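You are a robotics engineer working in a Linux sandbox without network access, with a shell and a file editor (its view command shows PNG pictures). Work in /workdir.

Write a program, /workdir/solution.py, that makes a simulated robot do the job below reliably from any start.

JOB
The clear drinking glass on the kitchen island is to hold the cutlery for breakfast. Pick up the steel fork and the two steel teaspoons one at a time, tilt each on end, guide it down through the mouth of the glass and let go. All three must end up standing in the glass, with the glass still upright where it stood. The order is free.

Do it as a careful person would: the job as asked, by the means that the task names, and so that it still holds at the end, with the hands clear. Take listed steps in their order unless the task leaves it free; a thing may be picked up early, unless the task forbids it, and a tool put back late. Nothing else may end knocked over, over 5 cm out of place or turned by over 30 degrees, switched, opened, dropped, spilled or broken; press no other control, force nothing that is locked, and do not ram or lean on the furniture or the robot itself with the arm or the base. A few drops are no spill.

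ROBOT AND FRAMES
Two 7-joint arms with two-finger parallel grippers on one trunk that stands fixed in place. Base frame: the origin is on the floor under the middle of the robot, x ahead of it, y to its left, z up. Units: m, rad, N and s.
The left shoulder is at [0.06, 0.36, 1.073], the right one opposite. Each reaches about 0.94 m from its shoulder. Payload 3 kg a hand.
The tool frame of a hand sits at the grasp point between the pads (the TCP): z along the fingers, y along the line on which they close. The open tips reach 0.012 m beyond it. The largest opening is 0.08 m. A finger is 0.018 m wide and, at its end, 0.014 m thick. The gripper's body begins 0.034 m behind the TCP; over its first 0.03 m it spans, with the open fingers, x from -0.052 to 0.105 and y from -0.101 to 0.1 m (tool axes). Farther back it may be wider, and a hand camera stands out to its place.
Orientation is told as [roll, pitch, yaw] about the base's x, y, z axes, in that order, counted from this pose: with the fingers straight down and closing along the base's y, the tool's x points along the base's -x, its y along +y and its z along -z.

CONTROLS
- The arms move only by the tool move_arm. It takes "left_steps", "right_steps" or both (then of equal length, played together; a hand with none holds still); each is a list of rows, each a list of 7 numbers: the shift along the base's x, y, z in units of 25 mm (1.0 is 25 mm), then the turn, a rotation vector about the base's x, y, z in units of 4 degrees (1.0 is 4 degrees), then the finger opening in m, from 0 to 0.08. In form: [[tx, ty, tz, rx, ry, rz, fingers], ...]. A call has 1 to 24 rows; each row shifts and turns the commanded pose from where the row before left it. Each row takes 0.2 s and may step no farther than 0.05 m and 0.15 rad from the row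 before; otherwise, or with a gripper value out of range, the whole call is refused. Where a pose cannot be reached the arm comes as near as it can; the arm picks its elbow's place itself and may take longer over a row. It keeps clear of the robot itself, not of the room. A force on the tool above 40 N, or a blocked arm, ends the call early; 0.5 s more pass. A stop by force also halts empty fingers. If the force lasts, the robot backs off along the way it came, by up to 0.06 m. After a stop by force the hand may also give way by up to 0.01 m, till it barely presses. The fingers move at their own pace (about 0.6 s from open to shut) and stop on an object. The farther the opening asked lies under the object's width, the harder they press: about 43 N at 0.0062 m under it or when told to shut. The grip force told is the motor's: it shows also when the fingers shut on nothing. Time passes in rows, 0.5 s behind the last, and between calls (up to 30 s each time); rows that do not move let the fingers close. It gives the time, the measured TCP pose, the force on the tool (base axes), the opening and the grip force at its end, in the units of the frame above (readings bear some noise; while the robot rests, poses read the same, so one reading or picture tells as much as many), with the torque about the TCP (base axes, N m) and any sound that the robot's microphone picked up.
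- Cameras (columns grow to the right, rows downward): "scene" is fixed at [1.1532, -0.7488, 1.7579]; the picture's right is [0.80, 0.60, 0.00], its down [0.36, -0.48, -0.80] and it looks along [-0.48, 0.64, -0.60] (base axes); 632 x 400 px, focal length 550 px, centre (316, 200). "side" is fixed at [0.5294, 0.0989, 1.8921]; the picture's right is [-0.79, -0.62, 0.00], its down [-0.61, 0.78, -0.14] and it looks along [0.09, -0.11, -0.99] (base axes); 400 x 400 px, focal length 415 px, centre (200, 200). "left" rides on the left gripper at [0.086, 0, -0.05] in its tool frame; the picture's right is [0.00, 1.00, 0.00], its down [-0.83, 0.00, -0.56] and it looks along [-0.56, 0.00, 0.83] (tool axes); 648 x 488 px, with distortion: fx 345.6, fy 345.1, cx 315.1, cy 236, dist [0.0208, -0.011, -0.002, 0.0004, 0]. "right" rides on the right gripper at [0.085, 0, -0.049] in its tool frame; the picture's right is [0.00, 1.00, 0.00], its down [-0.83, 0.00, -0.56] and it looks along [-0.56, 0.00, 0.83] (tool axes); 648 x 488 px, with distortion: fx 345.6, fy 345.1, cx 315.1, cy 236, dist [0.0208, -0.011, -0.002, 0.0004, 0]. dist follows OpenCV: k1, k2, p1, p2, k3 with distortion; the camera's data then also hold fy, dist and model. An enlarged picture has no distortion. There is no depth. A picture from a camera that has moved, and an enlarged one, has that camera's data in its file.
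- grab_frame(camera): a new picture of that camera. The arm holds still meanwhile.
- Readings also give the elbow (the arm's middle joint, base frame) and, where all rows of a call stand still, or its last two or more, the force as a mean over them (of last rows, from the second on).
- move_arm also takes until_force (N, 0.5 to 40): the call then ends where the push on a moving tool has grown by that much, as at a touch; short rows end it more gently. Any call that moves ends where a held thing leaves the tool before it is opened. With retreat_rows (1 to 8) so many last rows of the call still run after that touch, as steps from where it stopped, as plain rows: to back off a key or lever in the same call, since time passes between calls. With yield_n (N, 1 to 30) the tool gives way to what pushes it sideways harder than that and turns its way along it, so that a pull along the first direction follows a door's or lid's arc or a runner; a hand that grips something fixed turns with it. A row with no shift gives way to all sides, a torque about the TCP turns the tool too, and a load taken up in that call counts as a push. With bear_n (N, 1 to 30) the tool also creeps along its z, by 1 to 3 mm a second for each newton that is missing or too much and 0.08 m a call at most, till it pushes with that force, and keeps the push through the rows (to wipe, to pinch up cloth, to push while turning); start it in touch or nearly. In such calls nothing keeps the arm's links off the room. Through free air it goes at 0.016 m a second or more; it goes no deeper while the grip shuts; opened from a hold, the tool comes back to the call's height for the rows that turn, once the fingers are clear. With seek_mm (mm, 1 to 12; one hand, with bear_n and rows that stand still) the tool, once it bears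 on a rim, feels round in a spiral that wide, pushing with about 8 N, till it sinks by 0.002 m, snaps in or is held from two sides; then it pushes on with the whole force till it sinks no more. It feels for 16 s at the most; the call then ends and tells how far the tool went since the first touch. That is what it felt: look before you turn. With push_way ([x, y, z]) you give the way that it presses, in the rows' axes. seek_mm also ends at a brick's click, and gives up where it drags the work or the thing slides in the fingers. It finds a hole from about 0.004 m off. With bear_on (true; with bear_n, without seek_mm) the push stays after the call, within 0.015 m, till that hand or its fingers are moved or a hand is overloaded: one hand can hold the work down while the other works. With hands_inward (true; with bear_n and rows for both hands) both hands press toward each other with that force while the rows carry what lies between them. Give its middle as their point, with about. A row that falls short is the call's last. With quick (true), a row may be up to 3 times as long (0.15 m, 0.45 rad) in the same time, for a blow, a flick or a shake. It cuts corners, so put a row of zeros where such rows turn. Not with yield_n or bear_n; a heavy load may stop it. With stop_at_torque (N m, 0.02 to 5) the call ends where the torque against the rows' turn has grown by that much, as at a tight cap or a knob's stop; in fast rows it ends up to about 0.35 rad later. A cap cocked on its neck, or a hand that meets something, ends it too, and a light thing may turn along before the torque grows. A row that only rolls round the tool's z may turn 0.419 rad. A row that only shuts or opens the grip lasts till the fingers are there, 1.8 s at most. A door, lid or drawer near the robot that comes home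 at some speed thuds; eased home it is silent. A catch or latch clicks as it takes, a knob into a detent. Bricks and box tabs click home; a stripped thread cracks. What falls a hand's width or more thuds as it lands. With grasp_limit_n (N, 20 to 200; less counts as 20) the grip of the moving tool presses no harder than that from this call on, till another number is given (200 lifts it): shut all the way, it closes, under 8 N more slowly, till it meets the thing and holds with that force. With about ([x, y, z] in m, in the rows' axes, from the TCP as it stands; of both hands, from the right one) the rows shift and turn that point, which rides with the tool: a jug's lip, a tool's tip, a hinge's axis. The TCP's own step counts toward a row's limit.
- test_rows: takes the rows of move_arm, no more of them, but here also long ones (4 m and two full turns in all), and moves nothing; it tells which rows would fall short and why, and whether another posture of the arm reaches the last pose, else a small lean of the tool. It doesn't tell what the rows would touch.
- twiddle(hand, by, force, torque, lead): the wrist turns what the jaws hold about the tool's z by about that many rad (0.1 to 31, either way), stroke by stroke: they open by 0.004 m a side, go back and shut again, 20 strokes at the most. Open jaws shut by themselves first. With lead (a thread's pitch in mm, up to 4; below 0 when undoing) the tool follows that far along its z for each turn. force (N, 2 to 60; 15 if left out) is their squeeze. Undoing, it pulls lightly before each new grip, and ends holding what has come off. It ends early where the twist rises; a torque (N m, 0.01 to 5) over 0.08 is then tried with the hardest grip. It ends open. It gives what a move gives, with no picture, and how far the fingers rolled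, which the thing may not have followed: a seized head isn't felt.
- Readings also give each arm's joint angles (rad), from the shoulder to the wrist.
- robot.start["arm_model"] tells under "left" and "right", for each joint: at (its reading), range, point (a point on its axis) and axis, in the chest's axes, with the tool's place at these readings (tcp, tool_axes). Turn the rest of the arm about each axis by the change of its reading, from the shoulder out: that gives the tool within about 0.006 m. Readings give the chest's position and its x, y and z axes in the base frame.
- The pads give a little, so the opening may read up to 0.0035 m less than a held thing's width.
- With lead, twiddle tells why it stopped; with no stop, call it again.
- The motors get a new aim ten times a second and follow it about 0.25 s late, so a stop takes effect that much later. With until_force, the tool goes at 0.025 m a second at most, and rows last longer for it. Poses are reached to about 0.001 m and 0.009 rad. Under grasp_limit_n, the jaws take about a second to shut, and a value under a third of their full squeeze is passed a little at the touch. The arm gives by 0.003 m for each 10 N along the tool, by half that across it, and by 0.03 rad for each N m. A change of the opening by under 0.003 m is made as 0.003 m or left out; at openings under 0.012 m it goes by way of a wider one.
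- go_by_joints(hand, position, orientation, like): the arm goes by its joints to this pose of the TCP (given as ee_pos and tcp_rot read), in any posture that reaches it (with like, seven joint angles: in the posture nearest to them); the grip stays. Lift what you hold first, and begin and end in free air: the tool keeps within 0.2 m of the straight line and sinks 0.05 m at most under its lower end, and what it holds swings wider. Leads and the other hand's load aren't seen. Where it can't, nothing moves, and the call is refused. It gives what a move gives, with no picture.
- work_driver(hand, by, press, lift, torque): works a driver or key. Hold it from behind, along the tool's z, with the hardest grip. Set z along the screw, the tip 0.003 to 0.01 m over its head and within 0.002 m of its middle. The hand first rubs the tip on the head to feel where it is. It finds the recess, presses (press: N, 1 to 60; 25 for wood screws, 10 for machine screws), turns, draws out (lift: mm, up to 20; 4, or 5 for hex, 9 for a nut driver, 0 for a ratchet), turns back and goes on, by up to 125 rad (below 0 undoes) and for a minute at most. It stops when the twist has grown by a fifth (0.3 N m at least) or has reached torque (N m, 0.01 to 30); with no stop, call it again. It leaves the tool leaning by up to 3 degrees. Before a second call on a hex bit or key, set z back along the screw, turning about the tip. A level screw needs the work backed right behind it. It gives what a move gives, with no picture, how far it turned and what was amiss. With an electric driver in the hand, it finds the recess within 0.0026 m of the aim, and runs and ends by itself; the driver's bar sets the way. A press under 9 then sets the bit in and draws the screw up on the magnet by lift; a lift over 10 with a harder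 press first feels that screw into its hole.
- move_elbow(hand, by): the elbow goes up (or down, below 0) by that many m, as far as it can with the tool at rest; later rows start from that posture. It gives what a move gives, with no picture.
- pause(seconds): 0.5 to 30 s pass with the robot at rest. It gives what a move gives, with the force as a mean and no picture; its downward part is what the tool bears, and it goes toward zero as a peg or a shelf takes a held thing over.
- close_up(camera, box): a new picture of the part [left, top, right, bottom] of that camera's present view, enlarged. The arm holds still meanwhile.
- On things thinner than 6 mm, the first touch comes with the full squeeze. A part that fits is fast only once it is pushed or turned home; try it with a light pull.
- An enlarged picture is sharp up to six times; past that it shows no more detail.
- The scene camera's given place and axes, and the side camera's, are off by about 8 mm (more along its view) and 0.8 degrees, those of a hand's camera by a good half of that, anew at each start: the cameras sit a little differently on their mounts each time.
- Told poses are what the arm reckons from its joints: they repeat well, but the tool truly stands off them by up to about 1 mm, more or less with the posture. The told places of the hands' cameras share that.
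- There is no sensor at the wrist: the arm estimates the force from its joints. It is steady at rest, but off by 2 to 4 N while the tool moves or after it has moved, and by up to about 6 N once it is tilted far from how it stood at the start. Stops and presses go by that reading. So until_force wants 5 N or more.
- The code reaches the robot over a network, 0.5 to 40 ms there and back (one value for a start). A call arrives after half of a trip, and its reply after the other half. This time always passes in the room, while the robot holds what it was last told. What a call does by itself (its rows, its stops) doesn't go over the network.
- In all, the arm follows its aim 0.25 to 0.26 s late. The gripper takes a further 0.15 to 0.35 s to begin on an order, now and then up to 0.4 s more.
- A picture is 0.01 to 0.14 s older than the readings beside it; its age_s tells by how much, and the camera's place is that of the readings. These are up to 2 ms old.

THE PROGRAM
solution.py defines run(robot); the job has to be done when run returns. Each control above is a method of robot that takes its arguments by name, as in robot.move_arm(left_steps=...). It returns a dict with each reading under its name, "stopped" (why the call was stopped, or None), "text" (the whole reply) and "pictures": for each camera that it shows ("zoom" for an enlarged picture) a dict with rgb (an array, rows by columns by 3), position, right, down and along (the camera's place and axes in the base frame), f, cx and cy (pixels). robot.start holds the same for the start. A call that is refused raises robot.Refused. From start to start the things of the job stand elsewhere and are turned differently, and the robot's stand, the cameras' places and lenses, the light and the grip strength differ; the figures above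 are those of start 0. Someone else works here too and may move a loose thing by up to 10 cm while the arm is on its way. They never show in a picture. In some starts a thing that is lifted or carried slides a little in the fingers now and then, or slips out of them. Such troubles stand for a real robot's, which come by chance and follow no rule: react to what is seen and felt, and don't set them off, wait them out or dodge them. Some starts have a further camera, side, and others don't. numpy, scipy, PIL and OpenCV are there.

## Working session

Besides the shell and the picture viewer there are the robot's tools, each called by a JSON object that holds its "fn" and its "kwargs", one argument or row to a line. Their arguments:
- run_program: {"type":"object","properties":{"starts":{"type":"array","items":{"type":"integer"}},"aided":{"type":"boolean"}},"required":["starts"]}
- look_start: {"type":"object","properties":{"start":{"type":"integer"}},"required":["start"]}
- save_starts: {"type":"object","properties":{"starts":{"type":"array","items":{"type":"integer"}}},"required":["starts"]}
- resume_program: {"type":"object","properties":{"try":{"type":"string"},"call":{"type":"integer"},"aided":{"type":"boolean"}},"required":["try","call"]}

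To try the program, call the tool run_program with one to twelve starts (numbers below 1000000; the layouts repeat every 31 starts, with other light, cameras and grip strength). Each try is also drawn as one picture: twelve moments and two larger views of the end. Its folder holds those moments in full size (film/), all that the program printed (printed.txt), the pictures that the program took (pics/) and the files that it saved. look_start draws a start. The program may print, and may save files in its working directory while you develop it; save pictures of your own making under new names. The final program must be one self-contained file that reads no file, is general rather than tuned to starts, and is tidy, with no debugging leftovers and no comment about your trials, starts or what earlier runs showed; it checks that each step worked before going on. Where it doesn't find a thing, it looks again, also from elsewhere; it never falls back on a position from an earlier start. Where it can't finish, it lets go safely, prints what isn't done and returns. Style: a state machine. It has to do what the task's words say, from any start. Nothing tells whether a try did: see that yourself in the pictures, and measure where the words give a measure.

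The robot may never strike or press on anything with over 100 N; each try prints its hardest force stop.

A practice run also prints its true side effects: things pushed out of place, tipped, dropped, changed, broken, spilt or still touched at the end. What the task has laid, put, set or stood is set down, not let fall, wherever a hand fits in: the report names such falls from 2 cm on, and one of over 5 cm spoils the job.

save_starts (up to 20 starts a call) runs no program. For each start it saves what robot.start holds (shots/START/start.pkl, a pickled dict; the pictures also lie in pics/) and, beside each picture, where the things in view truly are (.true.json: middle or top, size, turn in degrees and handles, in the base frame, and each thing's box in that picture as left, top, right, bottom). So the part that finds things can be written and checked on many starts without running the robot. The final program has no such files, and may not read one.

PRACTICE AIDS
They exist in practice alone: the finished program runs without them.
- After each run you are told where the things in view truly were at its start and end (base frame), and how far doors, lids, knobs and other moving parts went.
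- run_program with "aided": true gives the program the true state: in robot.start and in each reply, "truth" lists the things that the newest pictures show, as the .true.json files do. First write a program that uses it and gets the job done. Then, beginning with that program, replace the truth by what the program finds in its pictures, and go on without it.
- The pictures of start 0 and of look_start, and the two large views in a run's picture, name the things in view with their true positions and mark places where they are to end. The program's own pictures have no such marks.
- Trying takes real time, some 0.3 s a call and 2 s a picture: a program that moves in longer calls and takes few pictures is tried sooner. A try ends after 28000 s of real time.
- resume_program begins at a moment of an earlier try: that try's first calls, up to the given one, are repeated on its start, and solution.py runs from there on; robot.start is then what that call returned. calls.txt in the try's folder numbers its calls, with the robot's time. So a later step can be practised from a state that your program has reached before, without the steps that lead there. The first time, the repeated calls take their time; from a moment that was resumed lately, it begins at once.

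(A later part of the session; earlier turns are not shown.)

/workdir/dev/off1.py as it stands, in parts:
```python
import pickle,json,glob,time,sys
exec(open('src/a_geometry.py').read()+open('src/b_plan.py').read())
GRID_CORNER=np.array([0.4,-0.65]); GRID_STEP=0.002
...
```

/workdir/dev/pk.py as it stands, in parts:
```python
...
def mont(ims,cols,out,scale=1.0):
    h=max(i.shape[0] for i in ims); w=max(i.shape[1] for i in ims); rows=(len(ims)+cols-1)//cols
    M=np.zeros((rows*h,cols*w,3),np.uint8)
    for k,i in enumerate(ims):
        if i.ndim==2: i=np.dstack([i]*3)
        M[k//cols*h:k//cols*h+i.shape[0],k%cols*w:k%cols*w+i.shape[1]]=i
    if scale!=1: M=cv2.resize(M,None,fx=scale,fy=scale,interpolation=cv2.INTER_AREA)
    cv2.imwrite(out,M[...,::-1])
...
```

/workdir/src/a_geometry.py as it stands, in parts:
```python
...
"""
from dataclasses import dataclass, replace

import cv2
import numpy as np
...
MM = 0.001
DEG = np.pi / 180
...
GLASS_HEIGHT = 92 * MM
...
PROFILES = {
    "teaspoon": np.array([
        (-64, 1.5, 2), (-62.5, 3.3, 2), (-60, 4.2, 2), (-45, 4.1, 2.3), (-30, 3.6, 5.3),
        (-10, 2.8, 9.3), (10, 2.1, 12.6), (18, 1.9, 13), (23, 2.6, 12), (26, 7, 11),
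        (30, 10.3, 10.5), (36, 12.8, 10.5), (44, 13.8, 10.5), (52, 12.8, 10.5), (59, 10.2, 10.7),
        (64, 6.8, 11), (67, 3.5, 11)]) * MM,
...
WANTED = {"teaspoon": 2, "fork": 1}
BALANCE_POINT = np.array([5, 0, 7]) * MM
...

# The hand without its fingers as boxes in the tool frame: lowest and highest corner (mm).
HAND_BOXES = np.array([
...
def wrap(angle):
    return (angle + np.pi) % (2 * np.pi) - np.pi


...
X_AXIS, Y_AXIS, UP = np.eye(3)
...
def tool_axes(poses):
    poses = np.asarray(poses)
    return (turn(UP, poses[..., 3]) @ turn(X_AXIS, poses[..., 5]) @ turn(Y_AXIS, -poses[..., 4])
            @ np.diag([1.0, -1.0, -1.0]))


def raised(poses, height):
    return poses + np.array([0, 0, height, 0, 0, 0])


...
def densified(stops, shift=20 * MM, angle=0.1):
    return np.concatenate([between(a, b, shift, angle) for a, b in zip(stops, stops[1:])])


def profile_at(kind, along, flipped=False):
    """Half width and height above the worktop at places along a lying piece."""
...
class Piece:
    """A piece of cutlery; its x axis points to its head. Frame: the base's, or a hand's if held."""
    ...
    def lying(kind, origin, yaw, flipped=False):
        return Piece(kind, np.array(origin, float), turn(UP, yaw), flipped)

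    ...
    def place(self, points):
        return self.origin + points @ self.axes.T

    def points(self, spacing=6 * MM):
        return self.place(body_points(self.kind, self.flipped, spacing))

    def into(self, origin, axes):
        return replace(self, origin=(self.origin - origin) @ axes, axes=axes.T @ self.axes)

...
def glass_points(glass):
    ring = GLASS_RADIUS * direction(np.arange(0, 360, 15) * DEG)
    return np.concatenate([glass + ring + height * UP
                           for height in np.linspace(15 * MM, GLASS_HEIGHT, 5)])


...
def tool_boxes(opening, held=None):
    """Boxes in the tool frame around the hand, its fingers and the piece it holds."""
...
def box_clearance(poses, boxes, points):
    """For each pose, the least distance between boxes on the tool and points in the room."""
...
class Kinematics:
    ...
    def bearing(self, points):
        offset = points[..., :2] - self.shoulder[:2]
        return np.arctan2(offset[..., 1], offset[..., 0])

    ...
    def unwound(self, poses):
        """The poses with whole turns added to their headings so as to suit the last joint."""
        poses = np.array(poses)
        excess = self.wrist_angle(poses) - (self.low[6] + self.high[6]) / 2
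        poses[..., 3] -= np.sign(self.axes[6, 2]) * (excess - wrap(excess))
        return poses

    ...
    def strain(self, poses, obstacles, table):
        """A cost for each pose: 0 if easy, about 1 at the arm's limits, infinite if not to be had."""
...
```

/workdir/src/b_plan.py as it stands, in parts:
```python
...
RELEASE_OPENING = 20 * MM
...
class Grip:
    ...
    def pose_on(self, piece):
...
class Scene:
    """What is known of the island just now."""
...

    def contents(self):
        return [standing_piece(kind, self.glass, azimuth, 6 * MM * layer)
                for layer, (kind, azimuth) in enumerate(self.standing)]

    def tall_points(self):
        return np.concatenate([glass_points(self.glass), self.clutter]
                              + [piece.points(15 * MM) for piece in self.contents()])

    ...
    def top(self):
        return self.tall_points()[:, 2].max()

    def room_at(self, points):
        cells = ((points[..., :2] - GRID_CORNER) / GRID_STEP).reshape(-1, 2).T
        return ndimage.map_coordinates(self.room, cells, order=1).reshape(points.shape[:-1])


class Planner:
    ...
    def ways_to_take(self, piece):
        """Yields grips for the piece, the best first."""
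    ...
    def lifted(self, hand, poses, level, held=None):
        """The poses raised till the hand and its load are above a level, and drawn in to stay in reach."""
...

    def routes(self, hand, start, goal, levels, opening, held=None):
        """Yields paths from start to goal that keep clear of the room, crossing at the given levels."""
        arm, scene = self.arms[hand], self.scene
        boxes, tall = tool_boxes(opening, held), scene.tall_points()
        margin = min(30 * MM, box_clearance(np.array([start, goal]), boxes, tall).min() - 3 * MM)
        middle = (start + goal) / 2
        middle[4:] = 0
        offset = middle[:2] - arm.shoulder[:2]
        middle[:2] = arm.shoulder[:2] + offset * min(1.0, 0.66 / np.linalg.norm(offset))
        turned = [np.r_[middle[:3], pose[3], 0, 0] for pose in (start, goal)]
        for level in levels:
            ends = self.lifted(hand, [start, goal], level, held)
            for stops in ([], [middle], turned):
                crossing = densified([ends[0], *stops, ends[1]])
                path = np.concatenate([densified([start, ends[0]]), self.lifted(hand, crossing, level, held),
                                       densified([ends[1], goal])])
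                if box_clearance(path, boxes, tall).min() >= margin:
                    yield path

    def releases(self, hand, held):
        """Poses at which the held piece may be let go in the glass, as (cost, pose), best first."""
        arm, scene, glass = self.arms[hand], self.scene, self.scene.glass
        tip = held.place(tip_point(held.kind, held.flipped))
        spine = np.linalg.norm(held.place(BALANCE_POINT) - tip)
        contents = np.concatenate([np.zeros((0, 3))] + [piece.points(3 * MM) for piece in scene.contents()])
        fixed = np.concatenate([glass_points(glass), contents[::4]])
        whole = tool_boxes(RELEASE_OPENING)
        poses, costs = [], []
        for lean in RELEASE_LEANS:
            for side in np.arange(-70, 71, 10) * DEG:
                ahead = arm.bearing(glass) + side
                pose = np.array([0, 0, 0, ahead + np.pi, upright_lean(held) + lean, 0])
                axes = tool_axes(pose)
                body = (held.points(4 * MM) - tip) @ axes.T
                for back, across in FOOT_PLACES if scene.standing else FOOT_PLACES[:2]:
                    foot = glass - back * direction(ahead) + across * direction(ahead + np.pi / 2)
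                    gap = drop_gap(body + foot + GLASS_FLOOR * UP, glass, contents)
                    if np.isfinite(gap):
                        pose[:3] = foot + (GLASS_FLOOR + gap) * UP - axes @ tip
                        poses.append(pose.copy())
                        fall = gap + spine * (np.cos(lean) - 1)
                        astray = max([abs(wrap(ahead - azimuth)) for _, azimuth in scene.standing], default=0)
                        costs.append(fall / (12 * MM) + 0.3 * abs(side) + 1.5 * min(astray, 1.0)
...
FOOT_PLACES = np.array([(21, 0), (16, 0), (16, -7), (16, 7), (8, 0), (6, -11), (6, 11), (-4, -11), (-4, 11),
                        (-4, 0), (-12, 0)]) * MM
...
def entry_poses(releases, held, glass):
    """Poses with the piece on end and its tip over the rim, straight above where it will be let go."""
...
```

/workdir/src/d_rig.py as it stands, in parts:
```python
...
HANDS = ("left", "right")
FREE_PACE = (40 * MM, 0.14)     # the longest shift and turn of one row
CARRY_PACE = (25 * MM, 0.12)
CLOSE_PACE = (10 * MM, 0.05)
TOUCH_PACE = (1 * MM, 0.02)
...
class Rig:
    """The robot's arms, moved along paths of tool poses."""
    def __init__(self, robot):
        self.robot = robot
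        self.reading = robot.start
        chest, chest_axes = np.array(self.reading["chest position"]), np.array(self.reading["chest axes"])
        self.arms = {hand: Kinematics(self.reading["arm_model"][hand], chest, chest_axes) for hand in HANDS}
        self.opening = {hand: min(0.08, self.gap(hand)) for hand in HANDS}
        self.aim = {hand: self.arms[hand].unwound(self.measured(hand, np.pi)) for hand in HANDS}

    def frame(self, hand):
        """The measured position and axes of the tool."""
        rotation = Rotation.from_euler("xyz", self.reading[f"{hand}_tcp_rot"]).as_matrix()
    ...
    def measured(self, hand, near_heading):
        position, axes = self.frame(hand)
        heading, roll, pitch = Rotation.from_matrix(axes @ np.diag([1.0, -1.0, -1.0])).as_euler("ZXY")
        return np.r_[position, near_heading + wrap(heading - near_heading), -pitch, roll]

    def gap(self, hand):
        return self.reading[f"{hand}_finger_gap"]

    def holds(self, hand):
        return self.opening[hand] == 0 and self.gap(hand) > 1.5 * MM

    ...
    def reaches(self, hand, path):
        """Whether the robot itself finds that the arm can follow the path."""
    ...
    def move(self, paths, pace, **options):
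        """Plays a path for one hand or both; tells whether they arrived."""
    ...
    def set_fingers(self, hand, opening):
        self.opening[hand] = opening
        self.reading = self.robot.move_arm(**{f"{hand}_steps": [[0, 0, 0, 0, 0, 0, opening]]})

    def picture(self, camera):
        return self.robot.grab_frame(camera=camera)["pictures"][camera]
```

View /workdir/v/a.png

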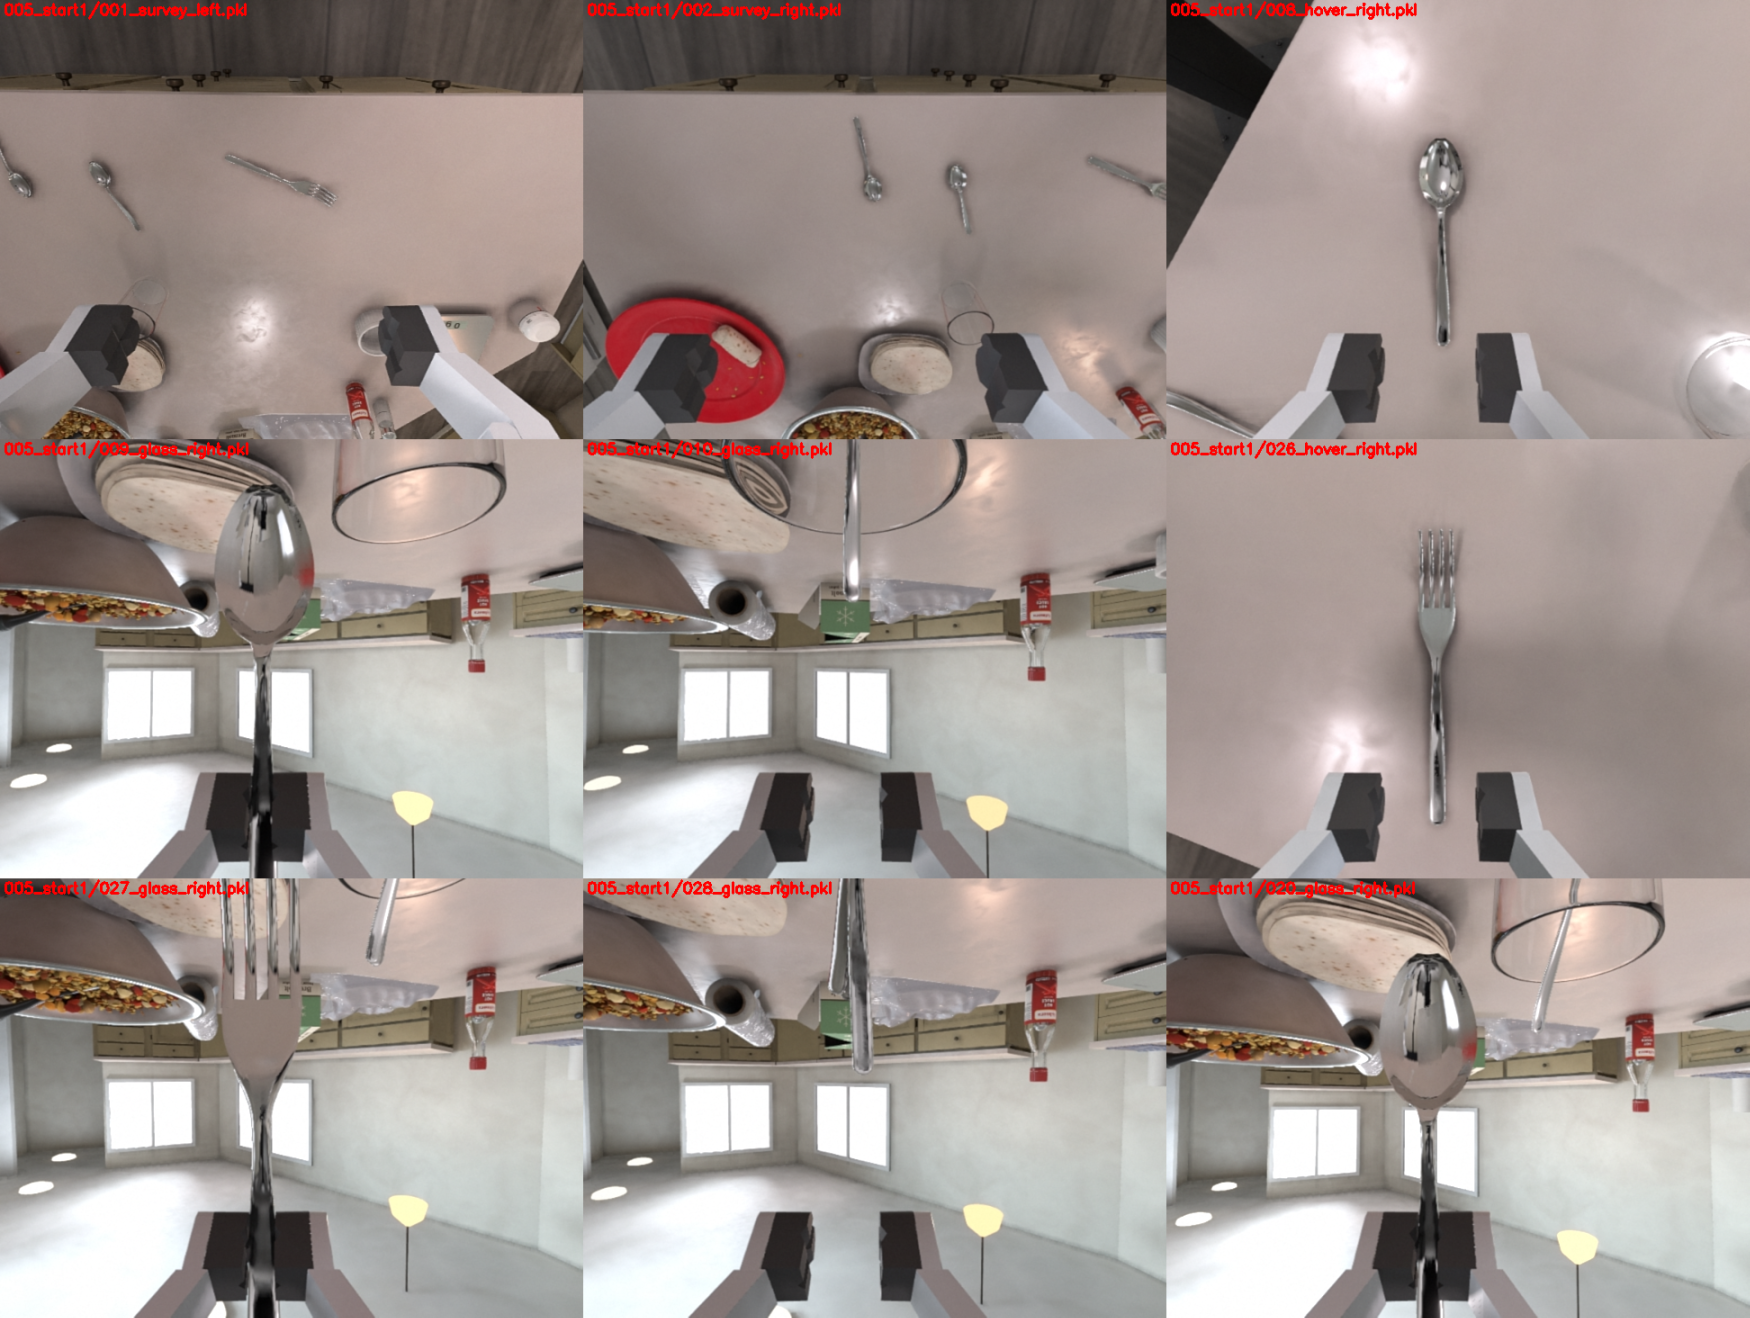

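```bash
cd /workdir && cat > /tmp/f.py <<'EOF'
import pickle,sys,cv2,numpy as np
sys.path.insert(0,'dev'); from pk import mont
ims=[]
for n in (0,3,7):
    s=pickle.load(open(f'shots/{n}/start.pkl','rb'))
    p=s['pictures']['left']; 
    if n==0: print({k:v for k,v in p.items() if k!='rgb'})
    ims.append(cv2.resize(p['rgb'][310:488,:],None,fx=2.5,fy=2.5,interpolation=cv2.INTER_CUBIC))
p=pickle.load(open('runs/005_start1/008_hover_right.pkl','rb'))['pic']
ims.append(cv2.resize(p['rgb'][310:488,:],None,fx=2.5,fy=2.5,interpolation=cv2.INTER_CUBIC))
mont(ims,1,'v/a.png',0.85)
for n in range(8):
    s=pickle.load(open(f'shots/{n}/start.pkl','rb'))
    for h in ('left','right'):
        p=s['pictures'][h]
        from scipy.spatial.transform import Rotation as R
        ax=R.from_euler('xyz',s[h+'_tcp_rot']).as_matrix()@np.diag([-1.,1,-1])
        print(n,h,np.round((np.array(p['position'])-s[h+'_ee_pos'])@ax*1000,1),np.round(np.array(p['along'])@ax,3),p['f'],p['fy'],p['cx'],p['cy'],p['dist'],p['rgb'].shape)
EOF
python3 /tmp/f.py
```

```text
{'position': array([0.3906, 0.2297, 1.2918]), 'right': array([1.e-03, 1.e+00, 1.e-04]), 'down': array([ 0.8273, -0.0009,  0.5617]), 'along': array([ 5.617e-01, -5.000e-04, -8.273e-01]), 'f': 345.6, 'cx': 315.1, 'cy': 236.0, 'fy': 345.1, 'dist': array([ 0.0208, -0.011 , -0.002 ,  0.0004,  0.    ]), 'model': 'radial', 'age_s': 0.038}
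0 left [ 86.5  -0.3 -49.5] [-0.562 -0.     0.827] 345.6 345.1 315.1 236.0 [ 0.0208 -0.011  -0.002   0.0004  0.    ] (488, 648, 3)
0 right [ 85.2  -0.1 -48.6] [-0.562  0.001  0.827] 345.6 345.1 315.1 236.0 [ 0.0208 -0.011  -0.002   0.0004  0.    ] (488, 648, 3)
1 left [ 85.7   0.2 -49.9] [-0.562  0.001  0.827] 345.6 345.1 315.1 236.0 [ 0.0208 -0.011  -0.002   0.0004  0.    ] (488, 648, 3)
1 right [ 86.6   0.1 -50.2] [-0.562  0.     0.827] 345.6 345.1 315.1 236.0 [ 0.0208 -0.011  -0.002   0.0004  0.    ] (488, 648, 3)
2 left [ 86.5  -0.3 -49.8] [-0.562  0.001  0.827] 345.6 345.1 315.1 236.0 [ 0.0208 -0.011  -0.002   0.0004  0.    ] (488, 648, 3)
2 right [ 85.9  -0.  -50.1] [-0.562  0.001  0.828] 345.6 345.1 315.1 236.0 [ 0.0208 -0.011  -0.002   0.0004  0.    ] (488, 648, 3)
3 left [ 86.6  -0.1 -49.6] [-0.562  0.001  0.827] 345.6 345.1 315.1 236.0 [ 0.0208 -0.011  -0.002   0.0004  0.    ] (488, 648, 3)
3 right [ 85.8  -0.  -50.1] [-0.563  0.001  0.827] 345.6 345.1 315.1 236.0 [ 0.0208 -0.011  -0.002   0.0004  0.    ] (488, 648, 3)
4 left [ 85.7   0.4 -49.1] [-0.563  0.     0.826] 345.6 345.1 315.1 236.0 [ 0.0208 -0.011  -0.002   0.0004  0.    ] (488, 648, 3)
4 right [ 86.5  -0.1 -50.4] [-0.562 -0.001  0.828] 345.6 345.1 315.1 236.0 [ 0.0208 -0.011  -0.002   0.0004  0.    ] (488, 648, 3)
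5 left [ 86.3   0.6 -49.1] [-0.561  0.     0.828] 345.6 345.1 315.1 236.0 [ 0.0208 -0.011  -0.002   0.0004  0.    ] (488, 648, 3)
5 right [ 86.4  -0.1 -50.1] [-0.561  0.001  0.828] 345.6 345.1 315.1 236.0 [ 0.0208 -0.011  -0.002   0.0004  0.    ] (488, 648, 3)
6 left [ 85.6   0.1 -49.6] [-0.562 -0.001  0.827] 345.6 345.1 315.1 236.0 [ 0.0208 -0.011  -0.002   0.0004  0.    ] (488, 648, 3)
6 right [ 86.3   0.6 -50.2] [-0.561 -0.001  0.828] 345.6 345.1 315.1 236.0 [ 0.0208 -0.011  -0.002   0.0004  0.    ] (488, 648, 3)
7 left [ 86.6   0.4 -49.5] [-0.562  0.     0.827] 345.6 345.1 315.1 236.0 [ 0.0208 -0.011  -0.002   0.0004  0.    ] (488, 648, 3)
7 right [ 86.3  -0.3 -49.9] [-0.562  0.     0.827] 345.6 345.1 315.1 236.0 [ 0.0208 -0.011  -0.002   0.0004  0.    ] (488, 648, 3)
```

View /workdir/v/a.png

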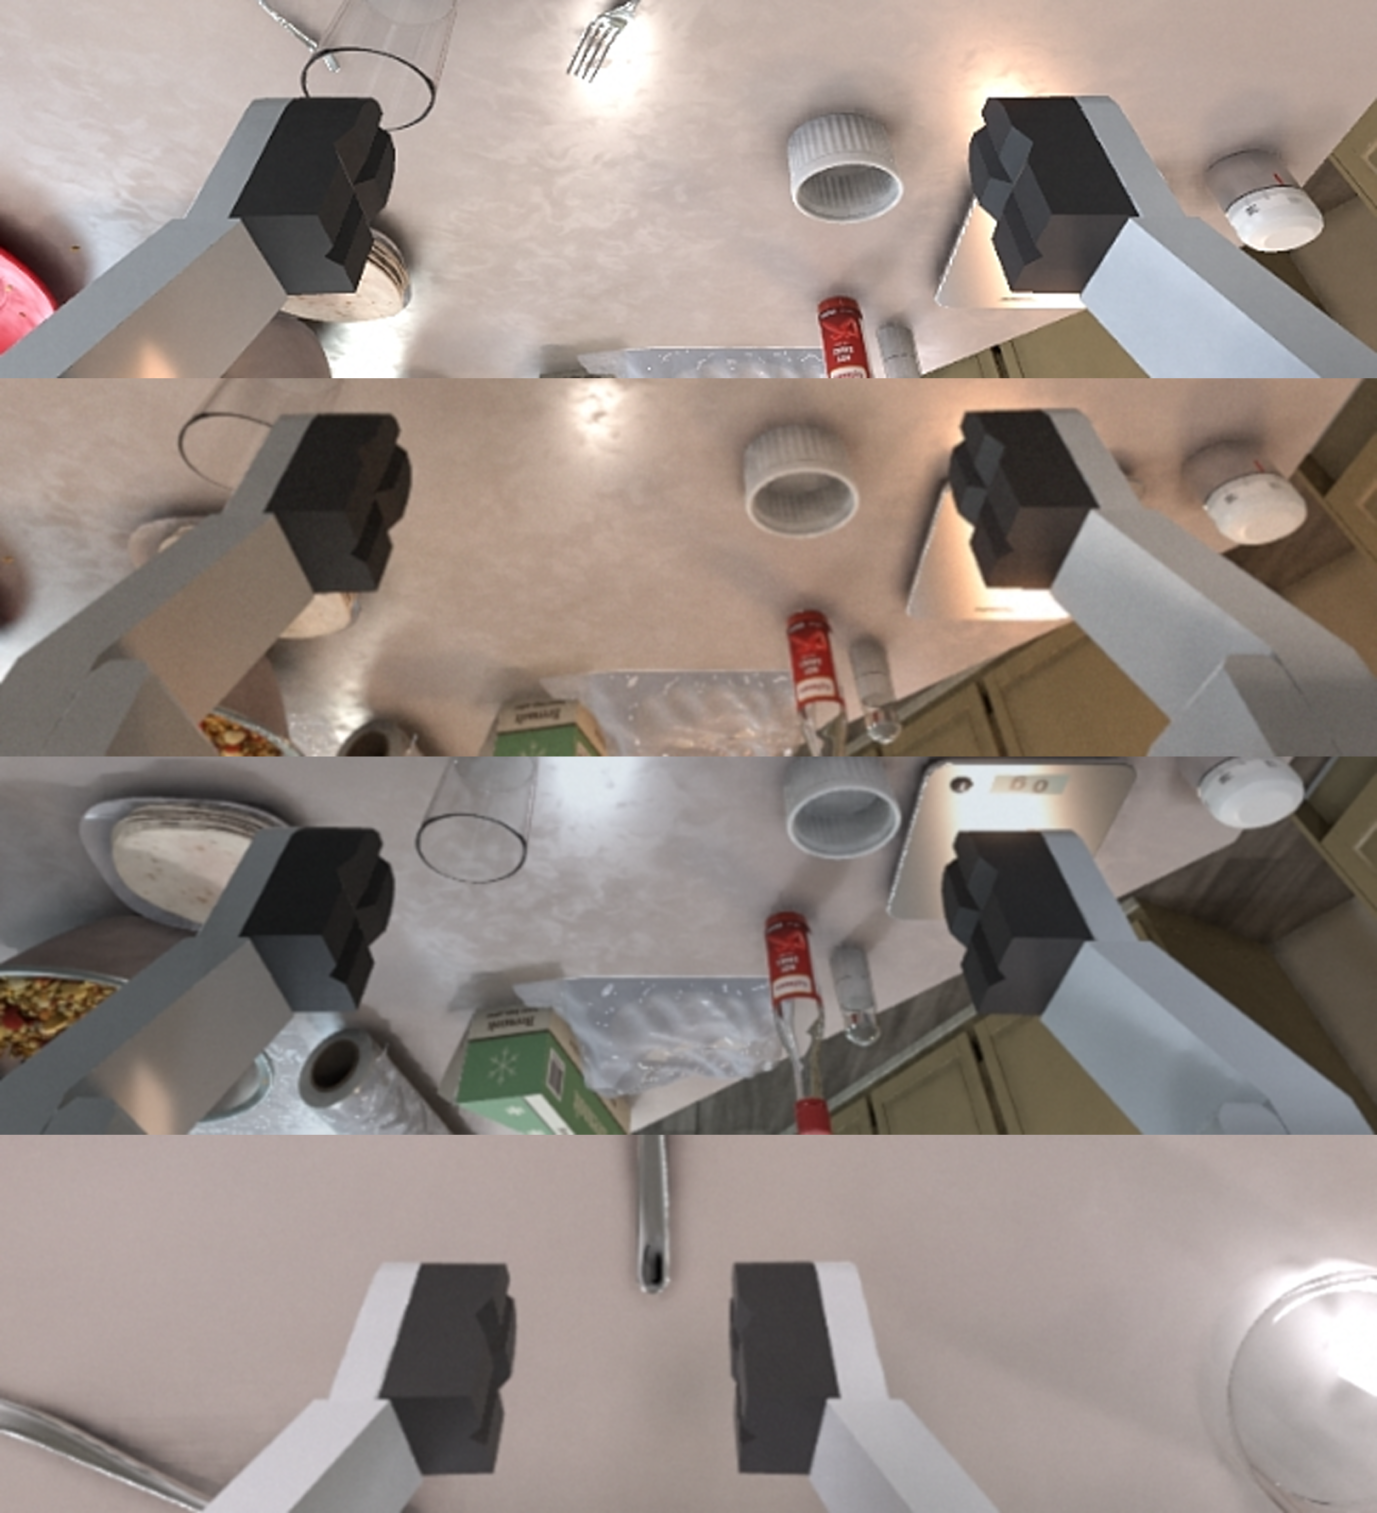

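```bash
cd /workdir && python3 - <<'EOF'
import re
a=open('src/a_geometry.py').read()
a=a.replace('''# The hand without its fingers''','''# The hand camera in the tool frame: its place, and as columns its right, down and along.
CAMERA_PLACE = np.array([86, 0, -50]) * MM
CAMERA_AXES = np.array([(0, 1, 0), (-0.827, 0, -0.562), (-0.562, 0, 0.827)]).T

# The map of the worktop: its first cell's x and y, a cell's size, and the number of cells.
GRID_CORNER = np.array([0.42, -0.62])
GRID_STEP = 2 * MM
GRID_SHAPE = (380, 620)

# The hand without its fingers''')
open('src/a_geometry.py','w').write(a)

b=open('src/b_plan.py').read()
old=b[b.index('    def routes('):b.index('    def releases(')]
new='''    def overhang(self, poses, held):
        """For each pose, how far the held piece is from hanging well over the bare worktop."""
        if held is None:
            return np.zeros(len(poses))
        middles = poses[:, :3] + tool_axes(poses) @ held.place(BALANCE_POINT)
        return np.maximum(0, 50 * MM - self.scene.room_at(middles))

    def routes(self, hand, start, goal, levels, opening, held=None):
        """Paths from start to goal that keep clear of the room, crossing at the given levels."""
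        arm, scene = self.arms[hand], self.scene
        boxes, tall = tool_boxes(opening, held), scene.tall_points()
        margin = min(30 * MM, box_clearance(np.array([start, goal]), boxes, tall).min() - 3 * MM)
        middle = (start + goal) / 2
        middle[4:] = 0
        offset = middle[:2] - arm.shoulder[:2]
        middle[:2] = arm.shoulder[:2] + offset * min(1.0, 0.66 / np.linalg.norm(offset))
        turned = [np.r_[middle[:3], pose[3], 0, 0] for pose in (start, goal)]
        paths = []
        for level in levels:
            ends = self.lifted(hand, [start, goal], level, held)
            for stops in ([], [middle], turned):
                crossing = densified([ends[0], *stops, ends[1]])
                path = np.concatenate([densified([start, ends[0]]), self.lifted(hand, crossing, level, held),
                                       densified([ends[1], goal])])
                if box_clearance(path, boxes, tall).min() >= margin:
                    paths.append(path)
        least = self.overhang(np.array([start, goal]), held).max()
        return sorted(paths, key=lambda path: self.overhang(path, held).max() > least + 15 * MM)

    def outlooks(self, hand, near, held=None):
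        """Poses from which the hand camera sees into the glass past the fingers, best first."""
        arm, scene = self.arms[hand], self.scene
        poses, costs = [], []
        for side, lean, aside, distance in product(np.arange(-75, 76, 25) * DEG, np.array([-15, -4, 8]) * DEG,
                                                   (-0.065, 0.065), (0.19, 0.23, 0.28)):
            pose = np.array([0, 0, 0, arm.bearing(scene.glass) + np.pi + side, lean, 0])
            mouth = CAMERA_PLACE + CAMERA_AXES @ [aside, -0.1 * distance, distance]
            pose[:3] = scene.glass + GLASS_HEIGHT * UP - tool_axes(pose) @ mouth
            poses.append(pose)
            costs.append(0.4 * abs(wrap(pose[3] - near[3])) + 5 * distance + 2 * abs(lean + 4 * DEG)
                         + np.linalg.norm(pose[:2] - arm.shoulder[:2]))
        poses, tall = np.array(poses), scene.tall_points()
        costs = costs + self.overhang(poses, held) / (25 * MM) + arm.strain(poses, tall, scene.table)
        costs[box_clearance(poses, tool_boxes(RELEASE_OPENING, held), tall) < 30 * MM] = np.inf
        return [poses[i] for i in np.argsort(costs) if np.isfinite(costs[i])]

'''
b=b.replace(old,new)
b=b.replace("for back, across in FOOT_PLACES if scene.standing else FOOT_PLACES[:2]:","for back, across in FOOT_PLACES:")
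b=b.replace('''        return np.concatenate([glass_points(self.glass), self.clutter]
''','''        if self.glass is None:
            return self.clutter
        return np.concatenate([glass_points(self.glass), self.clutter]
''')
b=b.replace('''        return self.tall_points()[:, 2].max()
''','''        """The height of the glass with what stands in it."""
        return max([self.table + GLASS_HEIGHT] + [piece.points()[:, 2].max() for piece in self.contents()])
''')
open('src/b_plan.py','w').write(b)
a=open('src/a_geometry.py').read()
a=a.replace("from dataclasses import dataclass, replace\n","from dataclasses import dataclass, replace\nfrom itertools import product\n")
open('src/a_geometry.py','w').write(a)

d=open('src/d_rig.py').read()
d=d[:d.index('    def picture(')]+'''    def untangle(self, hand, pose):
        """Sends the arm to a pose by its joints, into the posture that it began with."""
        rotation = Rotation.from_matrix(tool_axes(pose) @ np.diag([-1.0, 1.0, -1.0]))
        try:
            self.reading = self.robot.go_by_joints(
                hand=hand, position=pose[:3].tolist(), orientation=rotation.as_euler("xyz").tolist(),
                like=list(self.robot.start[f"{hand}_joint angles"]))
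        except self.robot.Refused:
            return
        self.aim[hand] = self.arms[hand].unwound(self.measured(hand, np.pi))

    def look(self, hand):
        picture = self.robot.grab_frame(camera=hand)["pictures"][hand]
        return View(picture, self.frame(hand), self.gap(hand), self.camera_offset[hand])
'''
d=d.replace('''for hand in HANDS}

    def frame''','''for hand in HANDS}
        self.camera_offset = {
            hand: find_camera_offset(View(robot.start["pictures"][hand], self.frame(hand), self.gap(hand)))
            for hand in HANDS}

    def frame''')
open('src/d_rig.py','w').write(d)
EOF
cat > src/e_job.py <<'EOF'


# ------------------------------------------------------------------------------------- the job

SIDE = {"left": 1, "right": -1}
LOOKOUTS = [{hand: np.array([x, y * side, z, np.pi + swing * side, lean * DEG, 0]) for hand, side in SIDE.items()}
            for x, y, z, swing, lean in ((0.57, 0.19, 1.32, 0, 0), (0.66, 0.32, 1.27, -0.6, 8),
                                         (0.64, 0.24, 1.27, 0.4, 8))]
PARKING = {hand: np.array([0.42, 0.48 * side, 1.34, np.pi - 0.5 * side, 0, 0]) for hand, side in SIDE.items()}
HOVER_HEIGHT = 115 * MM
POISE_HEIGHT = 26 * MM
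MOST_STATES = 500
MOST_AIMS = 6


class Job:
    """The state machine: each state is a method that returns the next state, or None at the end."""

    def __init__(self, robot):
        self.rig = Rig(robot)
        self.scene = Scene()
        self.planner = Planner(self.rig.arms, self.scene)
        self.hand = "right"
        self.piece = None       # the piece being worked on, as it lay
        self.grip = None
        self.held = None        # that piece in the tool frame, while the hand has it
        self.release = None
        self.aims = 0           # at the glass, with the piece now held
        self.failures = []      # (hand, pose) of grips that came to nothing

    def run(self):
        state = self.survey
        for _ in range(MOST_STATES):
            state = state()
            if state is None:
                return
        if self.held is not None:
            self.set_down(self.piece)
        self.finish()

    # Helpers

    def travel(self, hand, goal):
        """Takes the hand to a pose by the first clear route that the arm can follow."""
        rig, scene = self.rig, self.scene
        held = self.held if hand == self.hand else None
        levels = [scene.top() + 30 * MM, scene.top() + 120 * MM]
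        if held is not None:
            levels.insert(0, scene.table + 30 * MM)
        for path in self.planner.routes(hand, rig.aim[hand], goal, levels, rig.opening[hand], held):
            if rig.reaches(hand, path):
                return rig.move({hand: path}, FREE_PACE if held is None else CARRY_PACE)
        return False

    def send_to(self, hand, station):
        rig = self.rig
        if np.abs(rig.aim[hand] - station).max() > 5 * MM and not self.travel(hand, station):
            rig.move({hand: self.planner.lifted(hand, rig.aim[hand], self.scene.top() + 80 * MM)}, CARRY_PACE)
            rig.untangle(hand, station)

    def make_room(self):
        other = HANDS[1 - HANDS.index(self.hand)]
        self.send_to(other, PARKING[other])

    def grip_pose(self, piece):
        return self.rig.arms[self.hand].unwound(self.grip.pose_on(piece))

    def has_failed(self, grip, piece):
        pose = grip.pose_on(piece)
        return sum(hand == grip.hand and np.linalg.norm(pose[:3] - other[:3]) < 6 * MM
                   and np.abs(wrap(pose[3:] - other[3:])).max() < 0.1 for hand, other in self.failures) >= 2

    def note_failure(self):
        self.failures.append((self.hand, self.grip_pose(self.piece)))

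    def see_piece(self):
        """Finds the piece anew with the hand camera; tells how far it is from where it was thought to be."""
        seen = find_piece(self.rig.look(self.hand), self.piece)
        if seen is None:
            return np.inf
        moved = np.linalg.norm(seen.points() - self.piece.points(), axis=1).max()
        self.scene.lying = [seen if piece is self.piece else piece for piece in self.scene.lying]
        self.piece = seen
        return moved

    def see_glass(self):
        """Goes to where the hand camera sees into the glass and finds it anew; gives the view, or None."""
        hand, scene = self.hand, self.scene
        near = self.rig.aim[hand] if self.held is None else self.release
        for outlook in self.planner.outlooks(hand, near, self.held)[:4]:
            arrived = self.travel(hand, outlook)
            if self.held is not None and not self.rig.holds(hand):
                return None
            if arrived:
                view = self.rig.look(hand)
                glass = find_glass(view, scene.glass)
                if glass is not None:
                    scene.glass = glass
                    return view
        return None

    def touch_down(self, pose):
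        """Lowers the hand from just over a pose till it meets the worktop; tells how far off the pose that is."""
        rig, hand = self.rig, self.hand
        for _ in range(3):
            rig.move({hand: raised(pose, -6 * MM)}, TOUCH_PACE, until_force=5)
            height = rig.frame(hand)[0][2] - pose[2]
            if height < 2.5 * MM:
                break
        return height

    def set_down(self, place):
        """Lays the held piece on the worktop and lifts the hand off it."""
        rig, hand = self.rig, self.hand
        pose = self.grip_pose(place)
        if not self.travel(hand, raised(pose, 30 * MM)) or not rig.holds(hand):
            return False
        if not rig.move({hand: raised(pose, 5 * MM)}, CLOSE_PACE):
            return False
        self.touch_down(pose)
        self.let_go(self.grip.opening)
        return rig.move({hand: raised(rig.aim[hand], 40 * MM)}, CLOSE_PACE)

    def let_go(self, opening):
        self.rig.set_fingers(self.hand, opening)
        self.held = None

    # States

    def survey(self):
        """Looks over the worktop, from more places while something is unaccounted for."""
        scene, views, known = self.scene, [], self.scene.glass
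        for lookout in LOOKOUTS:
            for hand in sorted(HANDS, key=lambda hand: hand != self.hand):
                self.rig.opening[hand] = RELEASE_OPENING
                self.send_to(hand, lookout[hand])
            views += [self.rig.look(hand) for hand in HANDS]
            glass = survey_worktop(views, scene)
            if glass is not None and not scene.missing():
                break
        if glass is None:
            return self.finish
        if known is not None and np.linalg.norm(glass - known) < 12 * MM and not scene.missing():
            return self.choose
        scene.glass = glass
        self.hand = "left" if glass[1] > 0 else "right"
        return self.look_into_glass

    def look_into_glass(self):
        self.make_room()
        view = self.see_glass()
        if view is None:
            return self.survey
        self.scene.standing = find_standing(view, self.scene)
        return self.choose

    def choose(self):
        """Picks a piece and a grip; the fork comes last, as it would stand in the hand's way."""
        for piece in sorted(self.scene.lying, key=lambda piece: piece.kind == "fork"):
            for grip in self.planner.ways_to_take(piece):
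                if not self.has_failed(grip, piece):
                    self.piece, self.grip, self.hand = piece, grip, grip.hand
                    return self.approach
        return self.finish

    def approach(self):
        self.make_room()
        self.rig.opening[self.hand] = self.grip.opening
        hover = self.planner.lifted(self.hand, self.grip_pose(self.piece), self.scene.table + HOVER_HEIGHT)[0]
        if not self.travel(self.hand, hover):
            self.note_failure()
            return self.choose
        moved = self.see_piece()
        if np.isinf(moved):
            self.note_failure()
            return self.survey
        return self.choose if moved > 15 * MM else self.descend

    def descend(self):
        pose = self.grip_pose(self.piece)
        path = np.array([raised(pose, 60 * MM), raised(pose, POISE_HEIGHT)])
        if self.rig.move({self.hand: path}, (15 * MM, 0.1)) and self.see_piece() < 12 * MM:
            return self.grasp
        self.note_failure()
        return self.back_off

    def grasp(self):
        rig, hand, scene = self.rig, self.hand, self.scene
        pose = self.grip_pose(self.piece)
        if not rig.move({hand: [raised(pose, POISE_HEIGHT), raised(pose, 5 * MM)]}, CLOSE_PACE):
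            self.note_failure()
            return self.back_off
        self.touch_down(pose)
        rig.set_fingers(hand, 0.0)
        width = 2 * profile_at(self.piece.kind, self.grip.along)[0]
        if not rig.holds(hand) or abs(rig.gap(hand) - width) > 4 * MM + 0.15 * width:
            self.note_failure()
            return self.back_off
        self.held = self.piece.into(*rig.frame(hand))
        self.aims = 0
        scene.lying = [piece for piece in scene.lying if piece is not self.piece]
        rig.move({hand: raised(rig.aim[hand], 30 * MM)}, CLOSE_PACE)
        if not rig.holds(hand):
            return self.back_off
        return self.lay_over if self.grip.target else self.carry

    def lay_over(self):
        if not self.set_down(self.grip.target):
            return self.put_back
        self.scene.lying.append(self.grip.target)
        return self.choose

    def carry(self):
        """Brings the piece near the glass and looks at both."""
        self.aims += 1
        if self.aims > MOST_AIMS or not self.plan_release():
            return self.put_back
        view = self.see_glass()
        held = view and find_held(view, self.held)
        if held is None:
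            return self.put_back
        self.held = held
        return self.tilt_on_end

    def plan_release(self):
        releases = self.planner.releases(self.hand, self.held)
        self.release = releases[0][1] if releases else None
        return bool(releases)

    def tilt_on_end(self):
        """Holds the piece on end over the mouth, and checks that it still sits in the fingers as it did."""
        rig, hand = self.rig, self.hand
        self.aims += 1
        if self.aims > MOST_AIMS or not self.plan_release():
            return self.put_back
        if not self.travel(hand, entry_poses(self.release, self.held, self.scene.glass)):
            return self.put_back
        held = find_held(rig.look(hand), self.held)
        if held is None:
            return self.carry
        slid = np.linalg.norm(held.points() - self.held.points(), axis=1).max()
        if slid < 4 * MM:
            return self.lower
        self.held = held
        return self.tilt_on_end

    def lower(self):
        rig, hand = self.rig, self.hand
        entry = rig.aim[hand]
        rig.move({hand: self.release}, CLOSE_PACE, until_force=10)
        if rig.holds(hand) and np.linalg.norm(rig.frame(hand)[0] - self.release[:3]) > 12 * MM:
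            rig.move({hand: entry}, CLOSE_PACE)
            return self.carry
        self.scene.standing.append((self.held.kind, wrap(self.release[3] - np.pi)))
        self.let_go(RELEASE_OPENING)
        rig.move({hand: entry}, (15 * MM, 0.1))
        return self.confirm

    def confirm(self):
        view = self.see_glass()
        if view is not None:
            self.scene.standing = find_standing(view, self.scene)
        return self.survey

    def put_back(self):
        """Returns the piece to where it lay, if the hand still has it."""
        if self.rig.holds(self.hand):
            self.note_failure()
            if self.set_down(self.piece):
                return self.survey
        return self.back_off

    def back_off(self):
        self.let_go(self.grip.opening)
        self.rig.move({self.hand: raised(self.rig.aim[self.hand], 40 * MM)}, CLOSE_PACE)
        return self.survey

    def finish(self):
        for hand in sorted(HANDS, key=lambda hand: hand != self.hand):
            self.send_to(hand, LOOKOUTS[0][hand])
        print("standing:", self.scene.standing, "lying:", [piece.kind for piece in self.scene.lying])


def run(robot):
    Job(robot).run()
EOF
python3 - <<'EOF'
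b=open('/workdir/src/b_plan.py').read()
b=b.replace('''    def contents(self):
''','''    def missing(self):
        """The kinds of the pieces that are known neither to lie nor to stand."""
        known = Counter(piece.kind for piece in self.lying) + Counter(kind for kind, _ in self.standing)
        return list((Counter(WANTED) - known).elements())

    def contents(self):
''')
open('/workdir/src/b_plan.py','w').write(b)
a=open('/workdir/src/a_geometry.py').read()
a=a.replace("from dataclasses import","from collections import Counter\nfrom dataclasses import")
open('/workdir/src/a_geometry.py','w').write(a)
EOF
cat > dev/aided.py <<'EOF'


# truth-based stand-ins for the vision
class View:
    def __init__(s,pic,frame,gap,offset=None): s.pic=pic; s.frame=frame; s.gap=gap
def find_camera_offset(v): return np.zeros(3)
def T(): return SPY.truth
def true_glass(): return np.array([[*t['centre'][:2],.91] for t in T() if t['name']=='tumbler'][0])
def true_pieces():
    return [Piece.lying(t['name'],[*t['centre'][:2],.91],t['yaw']*DEG,t['tilt']>120) for t in T() if t['name'] in PROFILES and 0.9<t['centre'][2]<0.935]
def survey_worktop(views,sc):
    sc.lying=true_pieces()
    if sc.room is None:
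        edge=min(min(p.points()[:,0].min() for p in sc.lying)-0.01,0.6,true_glass()[0]-0.045)
        X=GRID_CORNER[0]+GRID_STEP*np.arange(GRID_SHAPE[0]); sc.room=np.tile(np.clip(X-edge,0,1)[:,None],(1,GRID_SHAPE[1]))
    return true_glass()
def find_piece(v,piece):
    c=[p for p in true_pieces() if p.kind==piece.kind and np.linalg.norm(p.origin-piece.origin)<0.03]
    return min(c,key=lambda p:np.linalg.norm(p.origin-piece.origin),default=None)
def find_glass(v,g): return true_glass()
def find_standing(v,sc):
    g=true_glass()
    return [(t['name'],np.arctan2(t['centre'][1]-g[1],t['centre'][0]-g[0])) for t in T() if t['name'] in PROFILES and t['centre'][2]>0.95 and np.linalg.norm(t['centre'][:2]-g[:2])<0.05]
def find_held(v,held):
    o,a=v.frame
    t=min([t for t in T() if t['name']==held.kind],key=lambda t:np.linalg.norm(t['centre']-o))
    mid=np.array([0,0,t['size'][2]/2]); d=(np.array(t['centre'])-o)@a-held.place(mid); d[1]=0
    if np.linalg.norm(d)>0.04: return None
    return replace(held,origin=held.origin+d)
EOF
cat > dev/spy.py <<'EOF'


import pickle as _pickle, time as _time
class Spy:
    def __init__(s,r):
        s.r=r; s.start=r.start; s.Refused=r.Refused; s.truth=r.start.get('truth',[]); s.n=0; s.prev={}; s.state='init'; s.job=None; s.k=0
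        _pickle.dump({k:v for k,v in r.start.items()},open('000_start.pk','wb'))
    def keep(s,cam,o):
        j=s.job; s.k+=1; rig=j.rig
        f=lambda p: None if p is None else (p.kind,p.origin,p.axes,p.flipped)
        p=dict(o['pictures'][cam]); p['rgb']=cv2.imencode('.png',p['rgb'])[1]
        _pickle.dump(dict(pic=p,truth=s.truth,cam=cam,frame=rig.frame(cam),gap=rig.gap(cam),state=s.state,piece=f(j.piece),held=f(j.held),
            glass=j.scene.glass,standing=list(j.scene.standing),lying=[f(p) for p in j.scene.lying],call=s.n),open(f'{s.k:03d}_{s.state}_{cam}.pkl','wb'))
    def __getattr__(s,name):
        f=getattr(s.r,name)
        def call(**kw):
            o=f(**kw); s.n+=1
            if name=='test_rows':
                if 'fall short' in o['text']: print(f'  [{s.n}] test:',o['text'][:200])
                return o
            if 'truth' in o: s.truth=o['truth']
            if name=='grab_frame': s.keep(kw['camera'],o)
            if 'left_ee_pos' not in o or name in('grab_frame','close_up'): return o
            hs=[h for h in HANDS if h+'_steps' in kw or kw.get('hand')==h]
            for h in hs:
                pos=np.array(o[h+'_ee_pos']); ax=Rotation.from_euler('xyz',o[h+'_tcp_rot']).as_matrix()@np.diag([-1.,1,-1])
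                e=Rotation.from_matrix(ax@np.diag([1.,-1,-1])).as_euler('ZXY')/DEG
                m=f"  [{s.n}] t={o['clock']} {h[0]} {name[:4]} n={len(kw.get(h+'_steps',[]))} {pos} h={e[0]:.0f} l={-e[2]:.0f} r={e[1]:.0f} gap={o[h+'_finger_gap']*1000:.1f} F={o[h+'_force']}"
                for t in s.truth:
                    if t['name'] in PROFILES and o[h+'_grip_force']>10 and np.linalg.norm(t['centre']-pos)<0.045:
                        m+=f" | {t['name'][:4]} in tool {np.round((t['centre']-pos)@ax*1000).astype(int)} pitch {t['tilt']-e[2]:.0f}"
                print(m, ('STOP '+o['stopped'][8:90]) if o['stopped'] else '', o.get('sound',''))
            now={(t['name'],tuple(t['centre']),t['yaw'],t['tilt']) for t in s.truth if t['name'] in ('fork','teaspoon','tumbler')}
            free=lambda c: all(o[h+'_grip_force']<10 or np.linalg.norm(np.array(c)-o[h+'_ee_pos'])>0.045 for h in HANDS)
            for k in sorted(now):
                if k not in s.prev and free(k[1]): print('      truth',k); s.prev[k]=1
            return o
        return call
def run(robot):
    global SPY
    SPY=Spy(robot); job=Job(SPY); SPY.job=job
    for name in STATE_NAMES:
        def wrapped(f=getattr(job,name),name=name):
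            SPY.state=name
            print('STATE',name, (f'{job.piece.kind} {np.round(job.piece.origin[:2],3)} {job.piece.yaw/DEG:.0f}{" FLIPPED" if job.piece.flipped else ""} {job.grip.hand} s={job.grip.along*1000:.0f} f={job.grip.facing/DEG:.0f} l={job.grip.lean/DEG:.0f} r={job.grip.roll/DEG:.0f} c={job.grip.cost:.2f} '+(f'-> {job.grip.target.origin[:2]} {job.grip.target.yaw/DEG:.0f}' if job.grip.target else '')) if name=='approach' else '')
            return f()
        setattr(job,name,wrapped)
    job.run()
STATE_NAMES=[n for n in 'survey look_into_glass choose approach descend grasp lay_over carry tilt_on_end lower confirm put_back back_off finish'.split() if hasattr(Job,n)]
EOF
cat src/a_geometry.py src/b_plan.py src/d_rig.py src/e_job.py dev/aided.py dev/spy.py > solution.py; python3 -c "import solution"; df -h /workdir | tail -1; du -sh runs
```

```text
/dev/vda        252G  1.7G   80G   3% /
132M	runs
```

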